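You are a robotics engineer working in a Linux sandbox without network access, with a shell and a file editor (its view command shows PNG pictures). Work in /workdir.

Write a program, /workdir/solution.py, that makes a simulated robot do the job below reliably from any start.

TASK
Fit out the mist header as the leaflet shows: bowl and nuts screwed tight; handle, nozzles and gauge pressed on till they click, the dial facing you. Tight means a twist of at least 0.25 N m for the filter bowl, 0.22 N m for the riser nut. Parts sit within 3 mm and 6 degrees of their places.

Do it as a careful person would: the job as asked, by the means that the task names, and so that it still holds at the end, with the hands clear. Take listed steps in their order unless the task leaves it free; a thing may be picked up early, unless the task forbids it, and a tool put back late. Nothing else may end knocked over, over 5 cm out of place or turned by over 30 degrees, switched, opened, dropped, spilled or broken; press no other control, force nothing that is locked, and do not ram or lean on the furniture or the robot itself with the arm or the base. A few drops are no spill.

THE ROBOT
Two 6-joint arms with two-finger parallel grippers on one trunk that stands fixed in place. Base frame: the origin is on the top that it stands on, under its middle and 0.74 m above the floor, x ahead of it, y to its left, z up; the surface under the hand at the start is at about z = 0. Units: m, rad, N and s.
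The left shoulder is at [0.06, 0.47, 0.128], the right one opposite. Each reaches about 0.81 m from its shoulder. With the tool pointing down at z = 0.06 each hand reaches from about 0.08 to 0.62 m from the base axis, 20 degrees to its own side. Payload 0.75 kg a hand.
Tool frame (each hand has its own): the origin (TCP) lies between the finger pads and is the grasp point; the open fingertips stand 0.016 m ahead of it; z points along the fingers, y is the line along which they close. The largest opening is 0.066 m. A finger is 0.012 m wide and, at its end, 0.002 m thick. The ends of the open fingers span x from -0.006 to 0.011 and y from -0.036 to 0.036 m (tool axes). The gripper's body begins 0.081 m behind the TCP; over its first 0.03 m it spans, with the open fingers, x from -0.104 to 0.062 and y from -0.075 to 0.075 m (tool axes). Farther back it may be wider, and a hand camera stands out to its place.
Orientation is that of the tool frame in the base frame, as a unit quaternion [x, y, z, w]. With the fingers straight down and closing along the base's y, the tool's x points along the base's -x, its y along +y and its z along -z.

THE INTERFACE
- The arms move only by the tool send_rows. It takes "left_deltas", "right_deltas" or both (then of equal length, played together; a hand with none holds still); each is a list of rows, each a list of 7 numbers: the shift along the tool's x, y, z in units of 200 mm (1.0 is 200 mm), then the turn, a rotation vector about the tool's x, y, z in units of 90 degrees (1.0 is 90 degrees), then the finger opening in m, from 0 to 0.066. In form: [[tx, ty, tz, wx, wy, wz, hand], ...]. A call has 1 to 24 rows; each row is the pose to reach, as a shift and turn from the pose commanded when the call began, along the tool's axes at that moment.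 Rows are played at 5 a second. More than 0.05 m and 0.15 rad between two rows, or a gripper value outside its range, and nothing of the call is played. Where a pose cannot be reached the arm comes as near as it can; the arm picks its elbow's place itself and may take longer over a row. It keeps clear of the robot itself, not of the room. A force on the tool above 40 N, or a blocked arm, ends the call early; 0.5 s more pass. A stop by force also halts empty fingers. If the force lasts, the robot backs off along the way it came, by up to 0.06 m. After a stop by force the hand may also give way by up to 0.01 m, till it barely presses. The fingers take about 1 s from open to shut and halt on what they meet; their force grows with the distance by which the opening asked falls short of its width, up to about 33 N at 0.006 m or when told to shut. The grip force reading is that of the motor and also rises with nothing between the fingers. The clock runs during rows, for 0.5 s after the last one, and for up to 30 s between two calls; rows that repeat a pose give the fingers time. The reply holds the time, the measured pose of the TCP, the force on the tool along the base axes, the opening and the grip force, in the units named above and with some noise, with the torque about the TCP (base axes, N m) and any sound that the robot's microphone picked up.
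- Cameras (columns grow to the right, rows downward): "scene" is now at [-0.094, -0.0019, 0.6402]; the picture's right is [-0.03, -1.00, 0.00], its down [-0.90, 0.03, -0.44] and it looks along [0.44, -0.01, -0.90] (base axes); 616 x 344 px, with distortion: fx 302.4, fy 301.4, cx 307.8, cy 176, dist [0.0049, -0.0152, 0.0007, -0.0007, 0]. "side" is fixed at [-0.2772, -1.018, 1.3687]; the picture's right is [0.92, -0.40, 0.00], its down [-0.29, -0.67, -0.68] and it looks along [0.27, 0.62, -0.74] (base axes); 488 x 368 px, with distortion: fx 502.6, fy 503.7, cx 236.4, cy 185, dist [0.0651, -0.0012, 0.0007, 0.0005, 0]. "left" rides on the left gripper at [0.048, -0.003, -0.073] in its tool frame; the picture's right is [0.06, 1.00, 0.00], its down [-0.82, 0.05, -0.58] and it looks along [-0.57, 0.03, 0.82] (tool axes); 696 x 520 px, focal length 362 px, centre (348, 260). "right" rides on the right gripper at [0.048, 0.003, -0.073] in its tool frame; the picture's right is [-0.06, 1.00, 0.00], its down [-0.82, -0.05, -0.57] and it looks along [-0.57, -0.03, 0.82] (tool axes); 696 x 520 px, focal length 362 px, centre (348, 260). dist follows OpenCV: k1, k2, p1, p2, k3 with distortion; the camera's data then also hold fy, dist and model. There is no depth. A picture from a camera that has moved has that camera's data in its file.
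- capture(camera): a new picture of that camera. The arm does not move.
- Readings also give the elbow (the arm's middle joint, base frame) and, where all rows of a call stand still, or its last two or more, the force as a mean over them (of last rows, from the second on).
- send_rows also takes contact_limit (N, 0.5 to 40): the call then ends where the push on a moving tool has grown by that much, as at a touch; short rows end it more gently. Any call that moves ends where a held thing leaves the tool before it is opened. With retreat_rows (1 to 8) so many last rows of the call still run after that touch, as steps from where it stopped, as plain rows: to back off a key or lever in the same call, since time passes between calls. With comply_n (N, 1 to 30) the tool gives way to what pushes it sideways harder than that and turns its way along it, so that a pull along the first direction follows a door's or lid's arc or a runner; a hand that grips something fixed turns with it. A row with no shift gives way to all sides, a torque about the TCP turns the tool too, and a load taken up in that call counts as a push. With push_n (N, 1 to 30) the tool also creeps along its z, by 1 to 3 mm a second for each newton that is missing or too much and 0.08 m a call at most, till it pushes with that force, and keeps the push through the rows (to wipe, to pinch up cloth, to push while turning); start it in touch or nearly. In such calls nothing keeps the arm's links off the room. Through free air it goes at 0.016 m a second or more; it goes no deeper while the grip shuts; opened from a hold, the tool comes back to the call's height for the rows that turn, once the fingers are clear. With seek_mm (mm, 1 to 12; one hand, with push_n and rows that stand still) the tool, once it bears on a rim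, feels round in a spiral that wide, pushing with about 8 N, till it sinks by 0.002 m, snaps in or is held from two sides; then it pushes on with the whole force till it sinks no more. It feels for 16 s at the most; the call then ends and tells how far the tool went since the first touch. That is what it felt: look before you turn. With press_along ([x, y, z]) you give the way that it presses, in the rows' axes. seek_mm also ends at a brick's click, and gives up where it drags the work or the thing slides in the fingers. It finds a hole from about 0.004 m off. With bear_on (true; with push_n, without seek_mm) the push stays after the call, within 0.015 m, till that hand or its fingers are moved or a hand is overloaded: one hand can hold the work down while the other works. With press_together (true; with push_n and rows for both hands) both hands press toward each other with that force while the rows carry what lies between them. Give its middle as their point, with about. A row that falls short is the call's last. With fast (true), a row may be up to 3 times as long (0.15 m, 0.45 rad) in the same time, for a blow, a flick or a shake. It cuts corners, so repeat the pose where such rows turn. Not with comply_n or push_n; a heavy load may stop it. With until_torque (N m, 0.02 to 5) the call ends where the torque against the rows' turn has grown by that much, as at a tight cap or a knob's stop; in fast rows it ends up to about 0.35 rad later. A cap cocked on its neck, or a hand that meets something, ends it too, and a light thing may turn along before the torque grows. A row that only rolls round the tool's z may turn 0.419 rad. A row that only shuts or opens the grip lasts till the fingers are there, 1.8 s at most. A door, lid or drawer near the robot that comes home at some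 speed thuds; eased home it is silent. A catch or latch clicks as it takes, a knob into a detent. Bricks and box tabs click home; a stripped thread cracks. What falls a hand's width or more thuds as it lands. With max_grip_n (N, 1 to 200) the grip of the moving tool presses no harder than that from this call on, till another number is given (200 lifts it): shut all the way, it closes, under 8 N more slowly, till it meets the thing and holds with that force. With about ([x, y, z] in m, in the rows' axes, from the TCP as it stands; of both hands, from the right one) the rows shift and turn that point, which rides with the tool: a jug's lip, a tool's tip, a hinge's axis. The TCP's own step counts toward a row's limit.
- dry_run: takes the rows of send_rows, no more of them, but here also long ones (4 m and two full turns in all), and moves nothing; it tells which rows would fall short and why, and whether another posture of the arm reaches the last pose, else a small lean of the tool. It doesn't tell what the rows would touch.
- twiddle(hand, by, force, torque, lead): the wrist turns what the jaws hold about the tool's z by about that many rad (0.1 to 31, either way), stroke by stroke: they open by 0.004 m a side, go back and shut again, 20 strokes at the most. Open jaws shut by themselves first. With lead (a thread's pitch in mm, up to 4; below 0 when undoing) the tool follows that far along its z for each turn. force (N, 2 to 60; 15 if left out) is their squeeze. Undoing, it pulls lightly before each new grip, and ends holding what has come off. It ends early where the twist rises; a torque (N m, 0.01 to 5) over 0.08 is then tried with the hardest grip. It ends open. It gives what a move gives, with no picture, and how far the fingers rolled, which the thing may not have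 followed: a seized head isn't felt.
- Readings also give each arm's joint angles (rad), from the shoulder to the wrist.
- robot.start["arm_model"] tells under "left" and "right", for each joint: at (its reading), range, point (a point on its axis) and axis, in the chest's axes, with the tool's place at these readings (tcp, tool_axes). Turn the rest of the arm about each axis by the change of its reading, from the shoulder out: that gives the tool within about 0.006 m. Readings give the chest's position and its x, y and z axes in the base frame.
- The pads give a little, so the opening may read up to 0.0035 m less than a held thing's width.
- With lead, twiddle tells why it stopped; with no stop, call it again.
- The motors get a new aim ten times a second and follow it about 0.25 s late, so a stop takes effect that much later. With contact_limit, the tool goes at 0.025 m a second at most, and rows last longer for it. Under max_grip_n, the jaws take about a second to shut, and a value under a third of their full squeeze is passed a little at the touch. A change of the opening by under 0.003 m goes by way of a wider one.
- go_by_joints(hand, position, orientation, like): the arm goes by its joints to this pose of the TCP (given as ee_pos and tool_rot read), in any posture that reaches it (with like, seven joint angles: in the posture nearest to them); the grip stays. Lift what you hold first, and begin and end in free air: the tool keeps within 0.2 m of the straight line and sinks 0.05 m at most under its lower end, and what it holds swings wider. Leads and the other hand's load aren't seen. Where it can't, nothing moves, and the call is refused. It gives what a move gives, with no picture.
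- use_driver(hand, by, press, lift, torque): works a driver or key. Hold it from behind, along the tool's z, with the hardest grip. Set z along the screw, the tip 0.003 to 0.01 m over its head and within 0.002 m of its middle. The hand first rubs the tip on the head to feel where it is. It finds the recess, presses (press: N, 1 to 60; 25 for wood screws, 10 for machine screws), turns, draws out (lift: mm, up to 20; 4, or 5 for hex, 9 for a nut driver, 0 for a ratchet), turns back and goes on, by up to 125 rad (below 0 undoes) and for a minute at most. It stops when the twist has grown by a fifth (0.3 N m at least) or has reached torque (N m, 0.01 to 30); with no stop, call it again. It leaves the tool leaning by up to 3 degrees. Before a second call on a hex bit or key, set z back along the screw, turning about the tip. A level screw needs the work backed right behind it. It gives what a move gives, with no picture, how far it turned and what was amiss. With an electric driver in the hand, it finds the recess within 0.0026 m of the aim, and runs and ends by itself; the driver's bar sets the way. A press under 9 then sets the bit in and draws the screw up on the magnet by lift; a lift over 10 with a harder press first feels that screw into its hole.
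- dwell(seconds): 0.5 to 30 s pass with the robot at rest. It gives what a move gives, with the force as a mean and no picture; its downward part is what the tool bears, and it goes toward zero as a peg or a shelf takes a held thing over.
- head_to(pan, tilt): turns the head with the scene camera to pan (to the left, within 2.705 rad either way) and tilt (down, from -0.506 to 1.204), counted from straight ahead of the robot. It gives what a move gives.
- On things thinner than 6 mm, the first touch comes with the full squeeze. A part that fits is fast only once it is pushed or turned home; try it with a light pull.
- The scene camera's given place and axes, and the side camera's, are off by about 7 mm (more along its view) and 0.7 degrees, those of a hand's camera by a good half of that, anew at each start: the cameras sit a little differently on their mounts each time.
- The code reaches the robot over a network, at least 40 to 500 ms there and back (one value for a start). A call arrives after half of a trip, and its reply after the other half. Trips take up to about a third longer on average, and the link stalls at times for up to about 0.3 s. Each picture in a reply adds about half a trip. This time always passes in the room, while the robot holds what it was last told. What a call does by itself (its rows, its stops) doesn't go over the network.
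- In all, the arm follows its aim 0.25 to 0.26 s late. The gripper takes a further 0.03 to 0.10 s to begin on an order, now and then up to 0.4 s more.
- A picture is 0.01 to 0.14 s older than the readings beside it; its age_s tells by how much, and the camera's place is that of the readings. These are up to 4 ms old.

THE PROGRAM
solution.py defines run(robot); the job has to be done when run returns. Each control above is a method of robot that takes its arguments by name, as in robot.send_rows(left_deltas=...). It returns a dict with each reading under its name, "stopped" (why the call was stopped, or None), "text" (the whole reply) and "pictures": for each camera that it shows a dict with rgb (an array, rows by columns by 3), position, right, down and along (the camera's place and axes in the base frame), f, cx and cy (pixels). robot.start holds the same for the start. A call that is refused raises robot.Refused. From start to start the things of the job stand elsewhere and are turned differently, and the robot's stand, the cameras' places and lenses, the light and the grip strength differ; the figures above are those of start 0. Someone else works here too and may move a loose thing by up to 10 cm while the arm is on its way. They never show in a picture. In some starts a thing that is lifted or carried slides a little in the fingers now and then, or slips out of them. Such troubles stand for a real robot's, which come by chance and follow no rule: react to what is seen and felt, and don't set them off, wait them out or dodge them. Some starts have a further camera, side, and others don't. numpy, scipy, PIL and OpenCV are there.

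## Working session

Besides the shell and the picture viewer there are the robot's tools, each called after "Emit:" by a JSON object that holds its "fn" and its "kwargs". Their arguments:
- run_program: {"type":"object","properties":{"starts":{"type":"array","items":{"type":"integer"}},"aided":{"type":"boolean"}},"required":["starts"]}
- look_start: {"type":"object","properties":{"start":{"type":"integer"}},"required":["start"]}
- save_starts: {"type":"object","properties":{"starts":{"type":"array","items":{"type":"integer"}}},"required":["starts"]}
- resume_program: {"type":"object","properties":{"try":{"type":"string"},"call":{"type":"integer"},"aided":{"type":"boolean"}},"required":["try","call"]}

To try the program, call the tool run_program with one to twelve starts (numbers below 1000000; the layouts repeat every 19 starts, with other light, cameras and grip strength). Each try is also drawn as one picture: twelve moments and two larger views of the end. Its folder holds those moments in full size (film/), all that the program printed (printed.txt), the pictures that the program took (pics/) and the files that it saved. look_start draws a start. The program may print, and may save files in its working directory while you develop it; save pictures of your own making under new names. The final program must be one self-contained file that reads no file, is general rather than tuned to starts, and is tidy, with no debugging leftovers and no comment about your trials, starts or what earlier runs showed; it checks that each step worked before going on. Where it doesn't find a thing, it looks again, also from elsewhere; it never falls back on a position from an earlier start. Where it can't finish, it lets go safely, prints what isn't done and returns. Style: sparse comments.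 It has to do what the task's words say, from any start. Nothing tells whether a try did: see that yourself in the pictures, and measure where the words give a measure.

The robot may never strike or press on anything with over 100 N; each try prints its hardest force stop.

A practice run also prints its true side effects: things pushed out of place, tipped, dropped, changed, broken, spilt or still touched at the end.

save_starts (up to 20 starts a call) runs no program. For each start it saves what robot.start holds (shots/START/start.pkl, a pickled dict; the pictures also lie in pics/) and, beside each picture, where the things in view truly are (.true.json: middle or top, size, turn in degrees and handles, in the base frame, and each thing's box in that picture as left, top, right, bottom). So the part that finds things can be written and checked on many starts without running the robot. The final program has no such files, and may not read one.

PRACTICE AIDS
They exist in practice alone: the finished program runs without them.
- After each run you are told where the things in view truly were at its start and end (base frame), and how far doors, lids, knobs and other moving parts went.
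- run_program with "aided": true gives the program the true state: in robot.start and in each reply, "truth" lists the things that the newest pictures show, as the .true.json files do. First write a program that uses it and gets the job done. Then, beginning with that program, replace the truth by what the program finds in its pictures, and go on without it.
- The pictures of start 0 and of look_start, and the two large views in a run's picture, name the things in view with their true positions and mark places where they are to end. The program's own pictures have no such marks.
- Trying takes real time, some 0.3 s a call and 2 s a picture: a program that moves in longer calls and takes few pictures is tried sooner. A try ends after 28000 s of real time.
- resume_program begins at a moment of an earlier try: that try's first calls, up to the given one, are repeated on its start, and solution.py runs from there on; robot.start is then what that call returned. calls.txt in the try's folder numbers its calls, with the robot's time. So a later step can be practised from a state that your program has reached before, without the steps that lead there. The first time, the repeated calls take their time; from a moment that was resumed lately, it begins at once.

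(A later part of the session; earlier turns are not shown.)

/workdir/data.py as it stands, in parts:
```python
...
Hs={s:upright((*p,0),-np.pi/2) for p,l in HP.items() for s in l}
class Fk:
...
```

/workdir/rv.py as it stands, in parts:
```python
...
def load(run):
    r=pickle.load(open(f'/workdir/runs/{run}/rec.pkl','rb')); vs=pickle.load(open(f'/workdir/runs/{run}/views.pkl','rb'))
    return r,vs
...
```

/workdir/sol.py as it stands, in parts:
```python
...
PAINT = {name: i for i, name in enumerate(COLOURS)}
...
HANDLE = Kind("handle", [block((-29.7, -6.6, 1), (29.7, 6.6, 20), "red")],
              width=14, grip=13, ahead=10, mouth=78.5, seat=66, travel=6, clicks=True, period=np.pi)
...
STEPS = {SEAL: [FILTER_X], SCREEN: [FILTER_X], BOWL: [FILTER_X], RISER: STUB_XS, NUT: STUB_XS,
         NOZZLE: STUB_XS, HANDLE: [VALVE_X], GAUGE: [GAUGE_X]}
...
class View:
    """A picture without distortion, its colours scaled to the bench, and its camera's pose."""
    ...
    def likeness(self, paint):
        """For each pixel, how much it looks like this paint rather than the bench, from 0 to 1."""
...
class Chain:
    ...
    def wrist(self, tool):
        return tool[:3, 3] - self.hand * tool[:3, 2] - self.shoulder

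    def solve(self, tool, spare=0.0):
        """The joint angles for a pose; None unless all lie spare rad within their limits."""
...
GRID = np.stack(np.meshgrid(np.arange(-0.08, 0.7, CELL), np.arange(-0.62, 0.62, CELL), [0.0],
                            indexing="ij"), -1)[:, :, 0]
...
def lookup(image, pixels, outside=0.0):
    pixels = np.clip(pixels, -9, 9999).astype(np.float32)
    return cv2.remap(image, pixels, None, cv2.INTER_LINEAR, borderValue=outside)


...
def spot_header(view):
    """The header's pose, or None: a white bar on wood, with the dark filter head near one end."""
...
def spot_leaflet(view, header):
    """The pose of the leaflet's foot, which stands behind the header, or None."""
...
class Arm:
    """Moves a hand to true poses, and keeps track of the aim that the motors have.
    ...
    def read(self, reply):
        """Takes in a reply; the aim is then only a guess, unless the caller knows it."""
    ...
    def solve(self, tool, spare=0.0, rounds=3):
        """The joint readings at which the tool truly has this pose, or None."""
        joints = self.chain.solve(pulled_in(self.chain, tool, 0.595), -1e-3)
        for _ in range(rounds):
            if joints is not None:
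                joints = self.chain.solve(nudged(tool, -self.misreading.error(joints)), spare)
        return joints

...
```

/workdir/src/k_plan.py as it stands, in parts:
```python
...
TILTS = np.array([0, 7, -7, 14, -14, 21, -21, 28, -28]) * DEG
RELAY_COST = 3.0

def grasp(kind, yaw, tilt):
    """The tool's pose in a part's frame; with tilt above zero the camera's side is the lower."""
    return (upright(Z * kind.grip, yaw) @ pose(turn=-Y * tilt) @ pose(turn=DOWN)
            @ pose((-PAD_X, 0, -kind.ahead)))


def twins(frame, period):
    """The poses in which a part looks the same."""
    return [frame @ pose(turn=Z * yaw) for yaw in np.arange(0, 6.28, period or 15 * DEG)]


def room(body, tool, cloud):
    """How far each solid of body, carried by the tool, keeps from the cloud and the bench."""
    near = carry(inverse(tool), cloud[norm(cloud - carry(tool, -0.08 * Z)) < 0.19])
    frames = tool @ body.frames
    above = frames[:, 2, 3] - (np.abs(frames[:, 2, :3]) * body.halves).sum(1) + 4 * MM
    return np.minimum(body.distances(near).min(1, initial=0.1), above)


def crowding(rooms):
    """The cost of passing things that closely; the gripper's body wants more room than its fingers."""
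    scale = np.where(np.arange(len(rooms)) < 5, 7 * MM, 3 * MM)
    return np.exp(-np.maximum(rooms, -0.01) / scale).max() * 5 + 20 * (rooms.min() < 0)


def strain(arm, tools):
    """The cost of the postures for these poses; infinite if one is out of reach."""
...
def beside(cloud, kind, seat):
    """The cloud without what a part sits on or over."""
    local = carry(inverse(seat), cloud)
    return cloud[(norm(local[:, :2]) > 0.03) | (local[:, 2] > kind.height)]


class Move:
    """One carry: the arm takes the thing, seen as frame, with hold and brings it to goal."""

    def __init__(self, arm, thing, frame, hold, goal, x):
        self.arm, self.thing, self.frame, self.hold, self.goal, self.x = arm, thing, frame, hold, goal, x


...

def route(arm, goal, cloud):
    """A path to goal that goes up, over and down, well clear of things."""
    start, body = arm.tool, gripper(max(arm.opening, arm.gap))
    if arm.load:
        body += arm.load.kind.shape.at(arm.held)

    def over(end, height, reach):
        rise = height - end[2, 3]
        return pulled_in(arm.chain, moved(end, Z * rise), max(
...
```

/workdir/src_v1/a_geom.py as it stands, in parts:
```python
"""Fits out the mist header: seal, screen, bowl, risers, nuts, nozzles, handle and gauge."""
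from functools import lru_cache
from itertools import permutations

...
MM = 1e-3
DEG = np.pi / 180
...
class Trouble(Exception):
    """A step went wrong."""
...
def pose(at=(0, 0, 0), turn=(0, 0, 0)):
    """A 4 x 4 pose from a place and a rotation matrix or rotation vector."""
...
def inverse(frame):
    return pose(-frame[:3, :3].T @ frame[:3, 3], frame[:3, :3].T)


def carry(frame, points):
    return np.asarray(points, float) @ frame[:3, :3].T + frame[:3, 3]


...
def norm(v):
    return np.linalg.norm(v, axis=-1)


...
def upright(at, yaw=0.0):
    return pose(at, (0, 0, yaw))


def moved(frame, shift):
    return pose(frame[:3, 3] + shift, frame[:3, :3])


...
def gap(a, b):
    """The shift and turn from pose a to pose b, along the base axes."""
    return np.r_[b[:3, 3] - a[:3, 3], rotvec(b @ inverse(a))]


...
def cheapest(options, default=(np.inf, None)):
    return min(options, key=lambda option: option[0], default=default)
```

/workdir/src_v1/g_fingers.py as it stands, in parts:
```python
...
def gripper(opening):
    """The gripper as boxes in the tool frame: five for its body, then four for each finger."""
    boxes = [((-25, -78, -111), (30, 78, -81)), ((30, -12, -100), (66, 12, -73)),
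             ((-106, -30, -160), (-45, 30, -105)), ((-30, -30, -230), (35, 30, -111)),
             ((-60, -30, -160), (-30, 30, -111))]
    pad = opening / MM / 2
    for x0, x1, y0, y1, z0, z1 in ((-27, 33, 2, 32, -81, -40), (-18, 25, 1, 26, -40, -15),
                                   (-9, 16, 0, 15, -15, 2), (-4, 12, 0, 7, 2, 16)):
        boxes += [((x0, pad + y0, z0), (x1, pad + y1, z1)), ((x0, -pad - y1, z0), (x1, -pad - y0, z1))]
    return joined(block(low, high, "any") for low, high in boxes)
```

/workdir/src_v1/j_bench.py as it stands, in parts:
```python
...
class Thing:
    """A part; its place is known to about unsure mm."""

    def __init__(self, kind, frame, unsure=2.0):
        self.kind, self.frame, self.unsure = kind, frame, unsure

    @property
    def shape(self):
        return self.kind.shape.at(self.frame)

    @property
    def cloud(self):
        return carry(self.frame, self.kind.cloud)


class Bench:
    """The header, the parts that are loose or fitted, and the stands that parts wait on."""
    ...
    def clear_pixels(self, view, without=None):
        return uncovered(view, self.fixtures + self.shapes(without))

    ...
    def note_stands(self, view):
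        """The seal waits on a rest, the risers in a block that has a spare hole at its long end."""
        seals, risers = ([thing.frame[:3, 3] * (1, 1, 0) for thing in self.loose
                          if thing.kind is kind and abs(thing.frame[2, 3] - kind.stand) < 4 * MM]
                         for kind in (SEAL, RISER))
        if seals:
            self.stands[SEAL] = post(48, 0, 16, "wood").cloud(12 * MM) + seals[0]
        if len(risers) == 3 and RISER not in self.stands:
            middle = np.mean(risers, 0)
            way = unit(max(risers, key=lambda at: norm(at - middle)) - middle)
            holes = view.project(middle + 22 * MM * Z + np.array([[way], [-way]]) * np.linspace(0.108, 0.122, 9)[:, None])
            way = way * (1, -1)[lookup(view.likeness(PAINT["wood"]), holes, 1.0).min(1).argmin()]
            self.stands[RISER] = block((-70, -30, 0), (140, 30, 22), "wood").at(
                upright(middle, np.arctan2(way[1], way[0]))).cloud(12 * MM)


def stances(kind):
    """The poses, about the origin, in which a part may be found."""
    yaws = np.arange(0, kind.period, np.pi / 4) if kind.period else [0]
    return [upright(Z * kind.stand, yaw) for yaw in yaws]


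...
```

View /workdir/view/a.png

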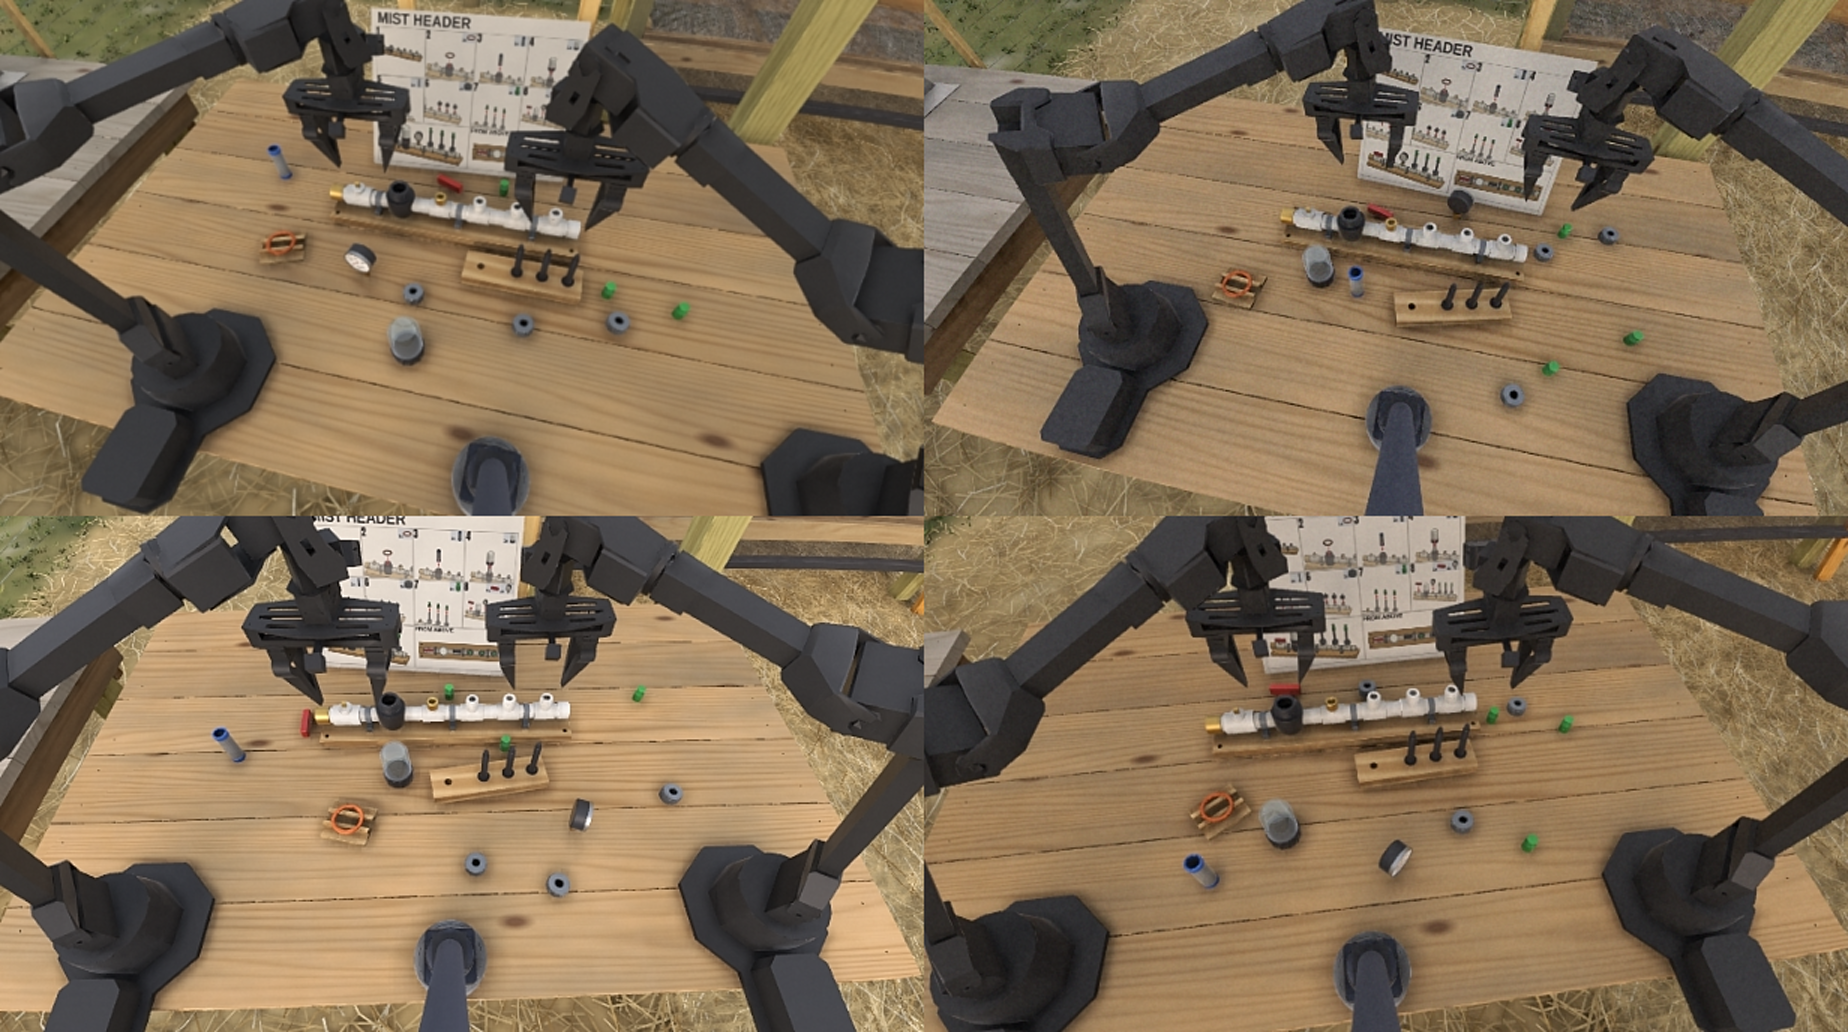

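```bash
cd /workdir && python3 - <<'E'
def sub(f,a,b):
    s=open('src/'+f).read(); assert s.count(a)==1,(f,a,s.count(a)); open('src/'+f,'w').write(s.replace(a,b))
sub('g_fingers.py','''    for x0, x1, y0, y1, z0, z1 in ((-27, 33, 2, 32, -81, -40), (-18, 25, 1, 26, -40, -15),
                                   (-9, 16, 0, 15, -15, 2), (-4, 12, 0, 7, 2, 16)):
        boxes += [((x0, pad + y0, z0), (x1, pad + y1, z1)), ((x0, -pad - y1, z0), (x1, -pad - y0, z1))]
''','''    for x0, x1, thick, z0, z1 in ((-27, 33, 32, -81, -40), (-20, 21, 25, -40, -25), (-15, 17, 18.5, -25, -12),
                                  (-10, 14, 13, -12, -2), (-7, 12, 9, -2, 7), (-4, 10.5, 5, 7, 16)):
        boxes += [((x0, pad, z0), (x1, pad + thick, z1)), ((x0, -pad - thick, z0), (x1, -pad, z1))]
''')
sub('g_fingers.py','then four for each finger','then those of the fingers')
sub('j_bench.py','''            way = way * (1, -1)[lookup(view.likeness(PAINT["wood"]), holes, 1.0).min(1).argmin()]
''','''            dark = (1 - view.likeness(PAINT["wood"])) * self.clear_pixels(view)
            way = way * (1, -1)[lookup(dark, holes).max(1).argmax()]
''')
sub('j_bench.py','''    """A part; its place is known to about unsure mm."""

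    def __init__(self, kind, frame, unsure=2.0):
        self.kind, self.frame, self.unsure = kind, frame, unsure
''','''    """A part; its place is known to about unsure mm. On a thread, it has been turned so far."""

    def __init__(self, kind, frame, unsure=2.0):
        self.kind, self.frame, self.unsure, self.turned = kind, frame, unsure, 0.0
''')
sub('j_bench.py','''    return [upright(Z * kind.stand, yaw) for yaw in yaws]''','''    return [upright(Z * height, yaw) for yaw in yaws for height in {kind.stand, 0.0}]''')
s=open('src/k_plan.py').read()
a=s.index('class Move:'); b=s.index('def route(')
s=s[:a]+'''def holds(kind, shifts=(0,)):
    """The ways to hold a part, each with its cost."""
    return [(0.5 * ((tilt - kind.tilt) / (14 * DEG)) ** 2 + abs(shift) / 0.02, pose(X * shift) @ grasp(kind, yaw, tilt))
            for shift in shifts for tilt in TILTS for yaw in ((0, np.pi) if kind.period else (0,))]


class Move:
    """One carry: arm takes the thing, seen as frame, with hold; it goes to the place x or to spot."""

    def __init__(self, arm, thing, frame, hold, x=None, spot=None):
        self.arm, self.thing, self.frame, self.hold, self.x, self.spot = arm, thing, frame, hold, x, spot


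class Planner:
    """Chooses parts, arms and grasps, and shuns tool poses that have given trouble."""

    def __init__(self, bench, arms):
        self.bench, self.arms, self.shunned = bench, arms, []

    def qualms(self, arm, tool):
        misses = [gap(tool, other) for hand, other in self.shunned if hand is arm]
        return sum(2 * np.exp(-(norm(miss[:3]) / 0.04) ** 2 - (norm(miss[3:]) / 0.6) ** 2) for miss in misses)

    def best_twin(self, arm, kind, frames, hold, rise, cloud, facing=0.0):
        """The cheapest of frames to hold a part at, and up to rise above: (cost, frame)."""
        body, options = gripper(kind.opening), []
        for frame in frames:
            tool = frame @ hold
            cost = self.qualms(arm, tool) + facing * (1 + tool[0, 0])
            options.append((cost + strain(arm, [tool, moved(tool, rise * Z)]), frame))
        best = (np.inf, None)
        for cost, frame in sorted(options, key=lambda option: option[0]):
            if cost >= best[0]:
                break
            cost += max(crowding(room(body, moved(frame @ hold, up * Z), cloud)) for up in (0, rise / 2, rise))
            best = cheapest([best, (cost, frame)])
        return best

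    def taking(self, thing, arm, hold, more=np.zeros((0, 3))):
        kind, cloud = thing.kind, np.vstack([self.bench.cloud(thing), more])
        return self.best_twin(arm, kind, twins(thing.frame, kind.period), hold, kind.clearing, cloud)

    def fitting(self, kind, x, arm, hold):
        seat = self.bench.seat(kind, x)
        return self.best_twin(arm, kind, twins(seat, kind.period), hold, max(kind.entry + 12 * MM, kind.clearing),
                              beside(self.bench.cloud(), kind, seat), 0.2)

    def best_hold(self, options, *costs):
        """The arm and the one of the holds for which the costs are least: (cost, (arm, hold))."""
        best = (np.inf, None)
        for cost, hold in sorted(options, key=lambda option: option[0]):
            for arm in self.arms:
                total = cost
                for price in costs:
                    total += price(arm, hold)[0] if total < best[0] else 0
                best = cheapest([best, (total, (arm, hold))])
        return best

    def next_move(self, kind, xs):
        """The next carry toward filling the places xs: straight there, or to a spot on the way."""
        things = [thing for thing in self.bench.loose if thing.kind is kind]
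        taking = {thing: remembered(partial(self.taking, thing)) for thing in things}
        fitting = {x: remembered(partial(self.fitting, kind, x)) for x in xs}

        @lru_cache(None)
        def way(thing, x):
            direct, choice = self.best_hold(holds(kind), taking[thing], fitting[x])
            if direct < RELAY_COST:
                return direct, choice
            halves = self.best_hold(relay_holds(thing), taking[thing])[0] + self.best_hold(holds(kind), fitting[x])[0]
            return cheapest([(direct, choice), (halves + RELAY_COST, None)])

        pairings = [list(zip(some, order)) for some in permutations(things, min(len(things), len(xs)))
                    for order in permutations(xs, len(some))]
        pairs = min(pairings, key=lambda pairs: sum(min(way(*pair)[0], 100) for pair in pairs))
        thing, x = min(pairs, key=lambda pair: way(*pair)[0])
        cost, choice = way(thing, x)
        if cost > HOPELESS:
            raise Trouble(f"there is no room to handle the {kind.name}")
        if choice is None:
            return self.relay(thing, [x])
        return Move(choice[0], thing, taking[thing](*choice)[1], choice[1], x=x)

    def relay(self, thing, xs):
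        arm, hold = self.best_hold(relay_holds(thing), partial(self.taking, thing))[1]
        return Move(arm, thing, self.taking(thing, arm, hold)[1], hold, spot=self.free_spot(thing, arm, hold, xs))

    def hemmed_in(self, thing):
        """Whether the parts that are fitted before a thing would leave little room to take it."""
        earlier = list(STEPS)[:list(STEPS).index(thing.kind) + 1]
        more = np.vstack([carry(self.bench.seat(kind, x), kind.cloud) for kind in earlier for x in STEPS[kind]])
        if norm(more[:, :2] - thing.frame[:2, 3]).min() > 0.13:
            return False
        now, later = (self.best_hold(relay_holds(thing), partial(self.taking, thing, more=cloud))[0]
                      for cloud in (more[:0], more))
        return now < HOPELESS and later > now + RELAY_COST

    def free_spot(self, thing, arm, hold, xs):
        """A pose on the open bench where arm can stand a thing, on its way to one of the places xs."""
        kind, cloud, options = thing.kind, self.bench.cloud(thing), []
        taker = min((self.best_hold(holds(kind), partial(self.fitting, kind, x)) for x in xs),
                    key=lambda option: option[0])[1]
        taker, next_hold = taker or (arm, hold)
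        for at in GRID[35:130:6, 55:260:6].reshape(-1, 3):
            tool = upright(at) @ grasp(kind, 0, 0)
            far = max(norm(hand.chain.wrist(tool)) for hand in (arm, taker))
            free = norm(cloud[:, :2] - at[:2]).min() - kind.radius
            if far < 0.6 and free > 12 * MM and carry(inverse(self.bench.header), at)[1] < -0.1:
                options.append((np.exp((far - 0.57) / 0.02) + 3 * np.exp(-free / 0.02), upright(at)))
        best = (np.inf, None)
        for cost, spot in sorted(options, key=lambda option: option[0])[:8]:
            for frame in twins(spot, 30 * DEG) if kind.period else [spot]:
                put, goal = self.best_twin(arm, kind, twins(frame, kind.period), hold, kind.clearing, cloud)
                take = self.best_twin(taker, kind, twins(frame, kind.period), next_hold, kind.clearing, cloud)[0]
                best = cheapest([best, (cost + put + min(take, 10), goal)])
        if best[0] > HOPELESS:
            raise Trouble(f"there is no free spot for the {kind.name}")
        return best[1]

    def stroke(self, kind, seat):
        """The best way to turn a part: arm, tilt, the yaws about seat to turn between, and one to come in at."""
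        body, cloud = gripper(kind.width + 10 * MM), beside(self.bench.cloud(), kind, seat)
        yaws, best = np.arange(128) * np.pi / 32, (np.inf, None)

        def roll(arm, tool):
            joints = [arm.solve(moved(tool, up * Z), 0.08, rounds=2) for up in (-2 * MM, kind.travel)]
            if any(angles is None for angles in joints) or room(body, tool, cloud).min() < 3 * MM:
                return np.nan
            return joints[0][5]

        for tilt, arm in product(TILTS, self.arms):
            lean = 0.5 * (tilt / (14 * DEG)) ** 2
            if lean + 0.5 > best[0]:
                break
            rolls = np.tile([roll(arm, seat @ grasp(kind, yaw, tilt)) for yaw in yaws[:64]], 2)
            for run in np.split(yaws, np.flatnonzero(~(np.abs(np.diff(rolls)) < 1)) + 1):
                if len(run) > 3:
                    tools = [(yaw, seat @ grasp(kind, yaw, tilt)) for yaw in run[::2]]
                    entering, yaw = cheapest([
                        (strain(arm, [moved(tool, (kind.entry + 12 * MM) * Z)]) + self.qualms(arm, tool)
                         + crowding(room(body, tool, cloud)), yaw) for yaw, tool in tools])
                    cost = lean + 3 / (run[-1] - run[0]) + 0.3 * entering
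                    best = cheapest([best, (cost, (arm, tilt, run[0], run[-1], yaw))])
        if best[1] is None:
            raise Trouble(f"there is no room to turn the {kind.name}")
        return best[1]


def relay_holds(thing):
    return holds(thing.kind, (0, -18 * MM, 18 * MM) if thing.kind is HANDLE else (0,))


def remembered(price):
    known = {}

    def recall(arm, hold):
        key = (arm, hold.tobytes())
        if key not in known:
            known[key] = price(arm, hold)
        return known[key]
    return recall


'''+s[b:]
s=s.replace("RELAY_COST = 3.0","RELAY_COST, HOPELESS = 3.0, 25.0")
open('src/k_plan.py','w').write(s)
sub('a_geom.py','from functools import lru_cache\nfrom itertools import permutations','from functools import lru_cache, partial\nfrom itertools import permutations, product')
E
cat > plan1.py <<'E'
from data import *
import time,sys
for s in map(int,sys.argv[1:]):
    t0=time.time(); st=pickle.load(open(f'shots/{s}/start.pkl','rb')); arms=[Arm(Fk(st),h) for h in('left','right')]; H=Hs[s]
    v=View(st['pictures']['scene']); H2=spot_header(v); B=Bench(H,H@inverse(H2)@spot_leaflet(v,H2)); P=Planner(B,arms); B.loose=[Thing(k,f) for k,f in things(s)]
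    v.camera=H@inverse(H2)@v.camera; B.note_stands(v); o=f'{s}: '
    def tag(m): return f'{m.thing.kind.name[:3]}:{m.arm.hand[0]}{np.arcsin(-m.hold[2,0])/DEG:.0f}'
    for t in list(B.loose):
        if P.hemmed_in(t): m=P.relay(t,STEPS[t.kind]); t.frame=m.spot; o+='EARLY '+tag(m)+'>R(%.0f,%.0f) '%tuple(m.spot[:2,3]/MM)
    for k,xs in STEPS.items():
        xs=list(xs); n=0
        while xs:
            try: m=P.next_move(k,xs)
            except Trouble as e: o+=f'[{e}] '; break
            o+=tag(m); c=P.taking(m.thing,m.arm,m.hold)[0]
            if c>2.5: o+='!%.0f'%c
            if m.x is None:
                m.thing.frame=m.spot; o+='>R(%.0f,%.0f) '%tuple(m.spot[:2,3]/MM); n+=1
                if n>3: break
                continue
            B.loose.remove(m.thing); m.thing.frame=B.seat(k,m.x)
            if k.tight: arm,l,a,b,_=P.stroke(k,m.thing.frame); o+='(%s%.0f,%.1f)'%(arm.hand[0],l/DEG,b-a)
            B.fitted.append(m.thing); xs.remove(m.x); o+=' '
    print(o,round(time.time()-t0),flush=True)
E
python3 build.py; (python3 plan1.py 0 2 4 6 8 10 12 14 16 18 > a.txt 2>&1 & python3 plan1.py 1 3 5 7 9 11 13 15 17 > b.txt 2>&1; wait); sort -n a.txt b.txt
```

```text
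0: sea:l-7 scr:l-0 bow:l-0(l0,5.9) ris:r-0 ris:l-0 ris:r7 nut:r-0(r7,3.9) nut:r7(r-7,1.6) nut:r14(l7,3.9) noz:r-0 noz:r7 noz:l21 han:l-0 gau:l14  52
1: sea:l-0 scr:l-0 bow:l-0(l0,5.9) ris:r-0 ris:l-0 ris:r7 nut:r-0(r7,3.9) nut:l-0(l7,3.9) nut:r7(r-7,1.6) noz:r-0 noz:r7 noz:l-7 han:l-0 gau:r21>R(228,-16) gau:l14  63
2: sea:l-0 scr:l-0 bow:l-0(l0,5.8) ris:r-0 ris:r-0 ris:r7 nut:r-0(r-7,1.6) nut:r7(r-7,3.9) nut:r-7(r7,3.9) noz:r-0 noz:r-0 noz:r7 han:l-0 gau:l14  32
3: sea:l-0 scr:l-0 bow:l-0(l0,5.9) ris:l7 ris:r14 ris:l14 nut:l7(l7,3.9) nut:r14(r14,2.8) nut:l21(l-14,1.1) noz:r14 noz:l14 noz:r-28 han:l-0 gau:l14  38
4: EARLY gau:l21>R(60,152) sea:l-7 scr:l-0 bow:l-0(l0,5.9) ris:r-0 ris:l-0 ris:r7 nut:r-0(r7,3.9) nut:r7(r-7,1.6) nut:r14(l7,3.9) noz:r-0 noz:r7 noz:l-7!3 han:l-0 gau:l14  59
5: sea:l-0 scr:l-0 bow:l7(l7,5.9) ris:r-0 ris:r-0 ris:r-0 nut:r-0(r-7,1.6) nut:r-0(r7,3.9) nut:r-0(r-7,3.9) noz:r-0 noz:r-7 noz:r-0 han:l-0 gau:l21  33
6: sea:l-0 scr:l-0 bow:l-0(l0,5.8) ris:r-0 ris:r-0 ris:r-0 nut:r-0(r-7,1.6) nut:r-7(r7,3.9) nut:r-0(l7,3.9) noz:r-0 noz:r-0 noz:r-0 han:l-0 gau:l14  45
7: sea:l-0 scr:l-0 bow:l-0(l0,5.9) ris:r-0 ris:l-0 ris:r-0 nut:r-0(r7,3.9) nut:r-0(r-7,1.6) nut:l-7(l7,3.9) noz:r-0 noz:r-7 noz:l-14 han:l-0 gau:r21>R(84,56) gau:l14  69
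8: EARLY han:l-0>R(84,152) sea:l-7 scr:l-0 bow:l-0(l0,5.8) ris:r-0 ris:r-0 ris:l7 nut:r-0(r7,3.9) nut:r-0(r-7,1.6) nut:r7(l7,3.9) noz:r-0 noz:r-0 noz:r7 han:l-0 gau:r-0>R(108,-40) gau:l14  46
9: sea:l-0 scr:l-0 bow:l7(l7,5.9) ris:r-0 ris:r-0 ris:r14 nut:r-0(r7,3.9) nut:r-0(r-7,1.6) nut:r14(r14,1.4) noz:r-0 noz:r-0 noz:r14 han:l21 gau:l21  42
10: EARLY gau:l14>R(60,176) sea:l-0 scr:l-0 bow:l-0(l0,5.9) ris:r-0 ris:r-0 ris:l14 nut:r-0(r7,3.9) nut:r-0(r-7,1.6) nut:r21(l14,2.9) noz:r-0 noz:r-0 noz:r14 han:l-0 gau:l14  40
11: sea:l-0 scr:l-0 bow:l-0(l0,5.9) ris:l7 ris:r14 ris:l14 nut:l7(l7,3.9) nut:r14(r14,2.8) nut:r-0>R(156,-40) nut:l21(l-14,1.1) noz:l-7 noz:r14 noz:l21 han:l-0 gau:l14  53
12: sea:l-0 scr:l-0 bow:r28(l7,5.9) ris:r-0 ris:r-0 ris:r-0 nut:r-0(r-7,1.6) nut:r-0(r-7,3.9) nut:r-0(r7,3.9) noz:r-0 noz:r-7 noz:r-0 han:l-0 gau:r-0  35
13: sea:l-0 scr:l-0 bow:l-0(l0,5.9) ris:l-0 ris:r7 ris:l7 nut:r7(r7,3.9) nut:r-21(l-7,1.2) nut:r-0>R(108,-16) nut:l-0(l7,3.9) noz:l-0 noz:r7 noz:l7 han:l-14 gau:l21>R(228,296) gau:l14  51
14: sea:l-0 scr:l-0 bow:l7(l7,5.9) ris:r-0 ris:r-0 ris:r14 nut:r-0(r7,3.9) nut:r-0(r-7,1.6) nut:r14(r-7,1.6) noz:r-0 noz:r-14 noz:r21!5 han:l-14>R(324,392) han:l-0 gau:r21>R(156,8) gau:l21  60
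15: EARLY gau:l21>R(60,152) sea:l-0 scr:l-0 bow:l-0(l0,5.8) ris:r-0 ris:r-0 ris:r-0 nut:r-0(r-7,3.9) nut:r-0(r-7,1.6) nut:r-14(r7,3.9) noz:r-0 noz:r-0 noz:r-0 han:l-0 gau:l14  44
16: sea:l-0 scr:l-0 bow:l-0(l0,5.9) ris:r-0 ris:r-0 ris:l14 nut:r-0(r7,3.9) nut:r-0(r-7,1.6) nut:l14(l14,2.9) noz:r-0 noz:r-0 noz:r-14 han:l-0 gau:l-7  43
17: EARLY gau:l21>R(156,224) sea:l-0 scr:l-0 bow:l-0(l0,5.9) ris:r-0 ris:l-0 ris:r-0 nut:l-0(l7,3.9) nut:r-0(r7,3.9) nut:r-0(r-7,1.6) noz:r-0 noz:l-0 noz:r-0 han:l7 gau:l14  44
18: EARLY gau:r21>R(180,8) sea:l-0 scr:l-0 bow:l-0(l0,5.9) ris:r-0 ris:r-0 ris:r14 nut:r-0(r7,3.9) nut:l14(l14,2.9) nut:r14(r-7,1.6) noz:r-0 noz:r-0 noz:r14 han:l-0 gau:l14  39
```

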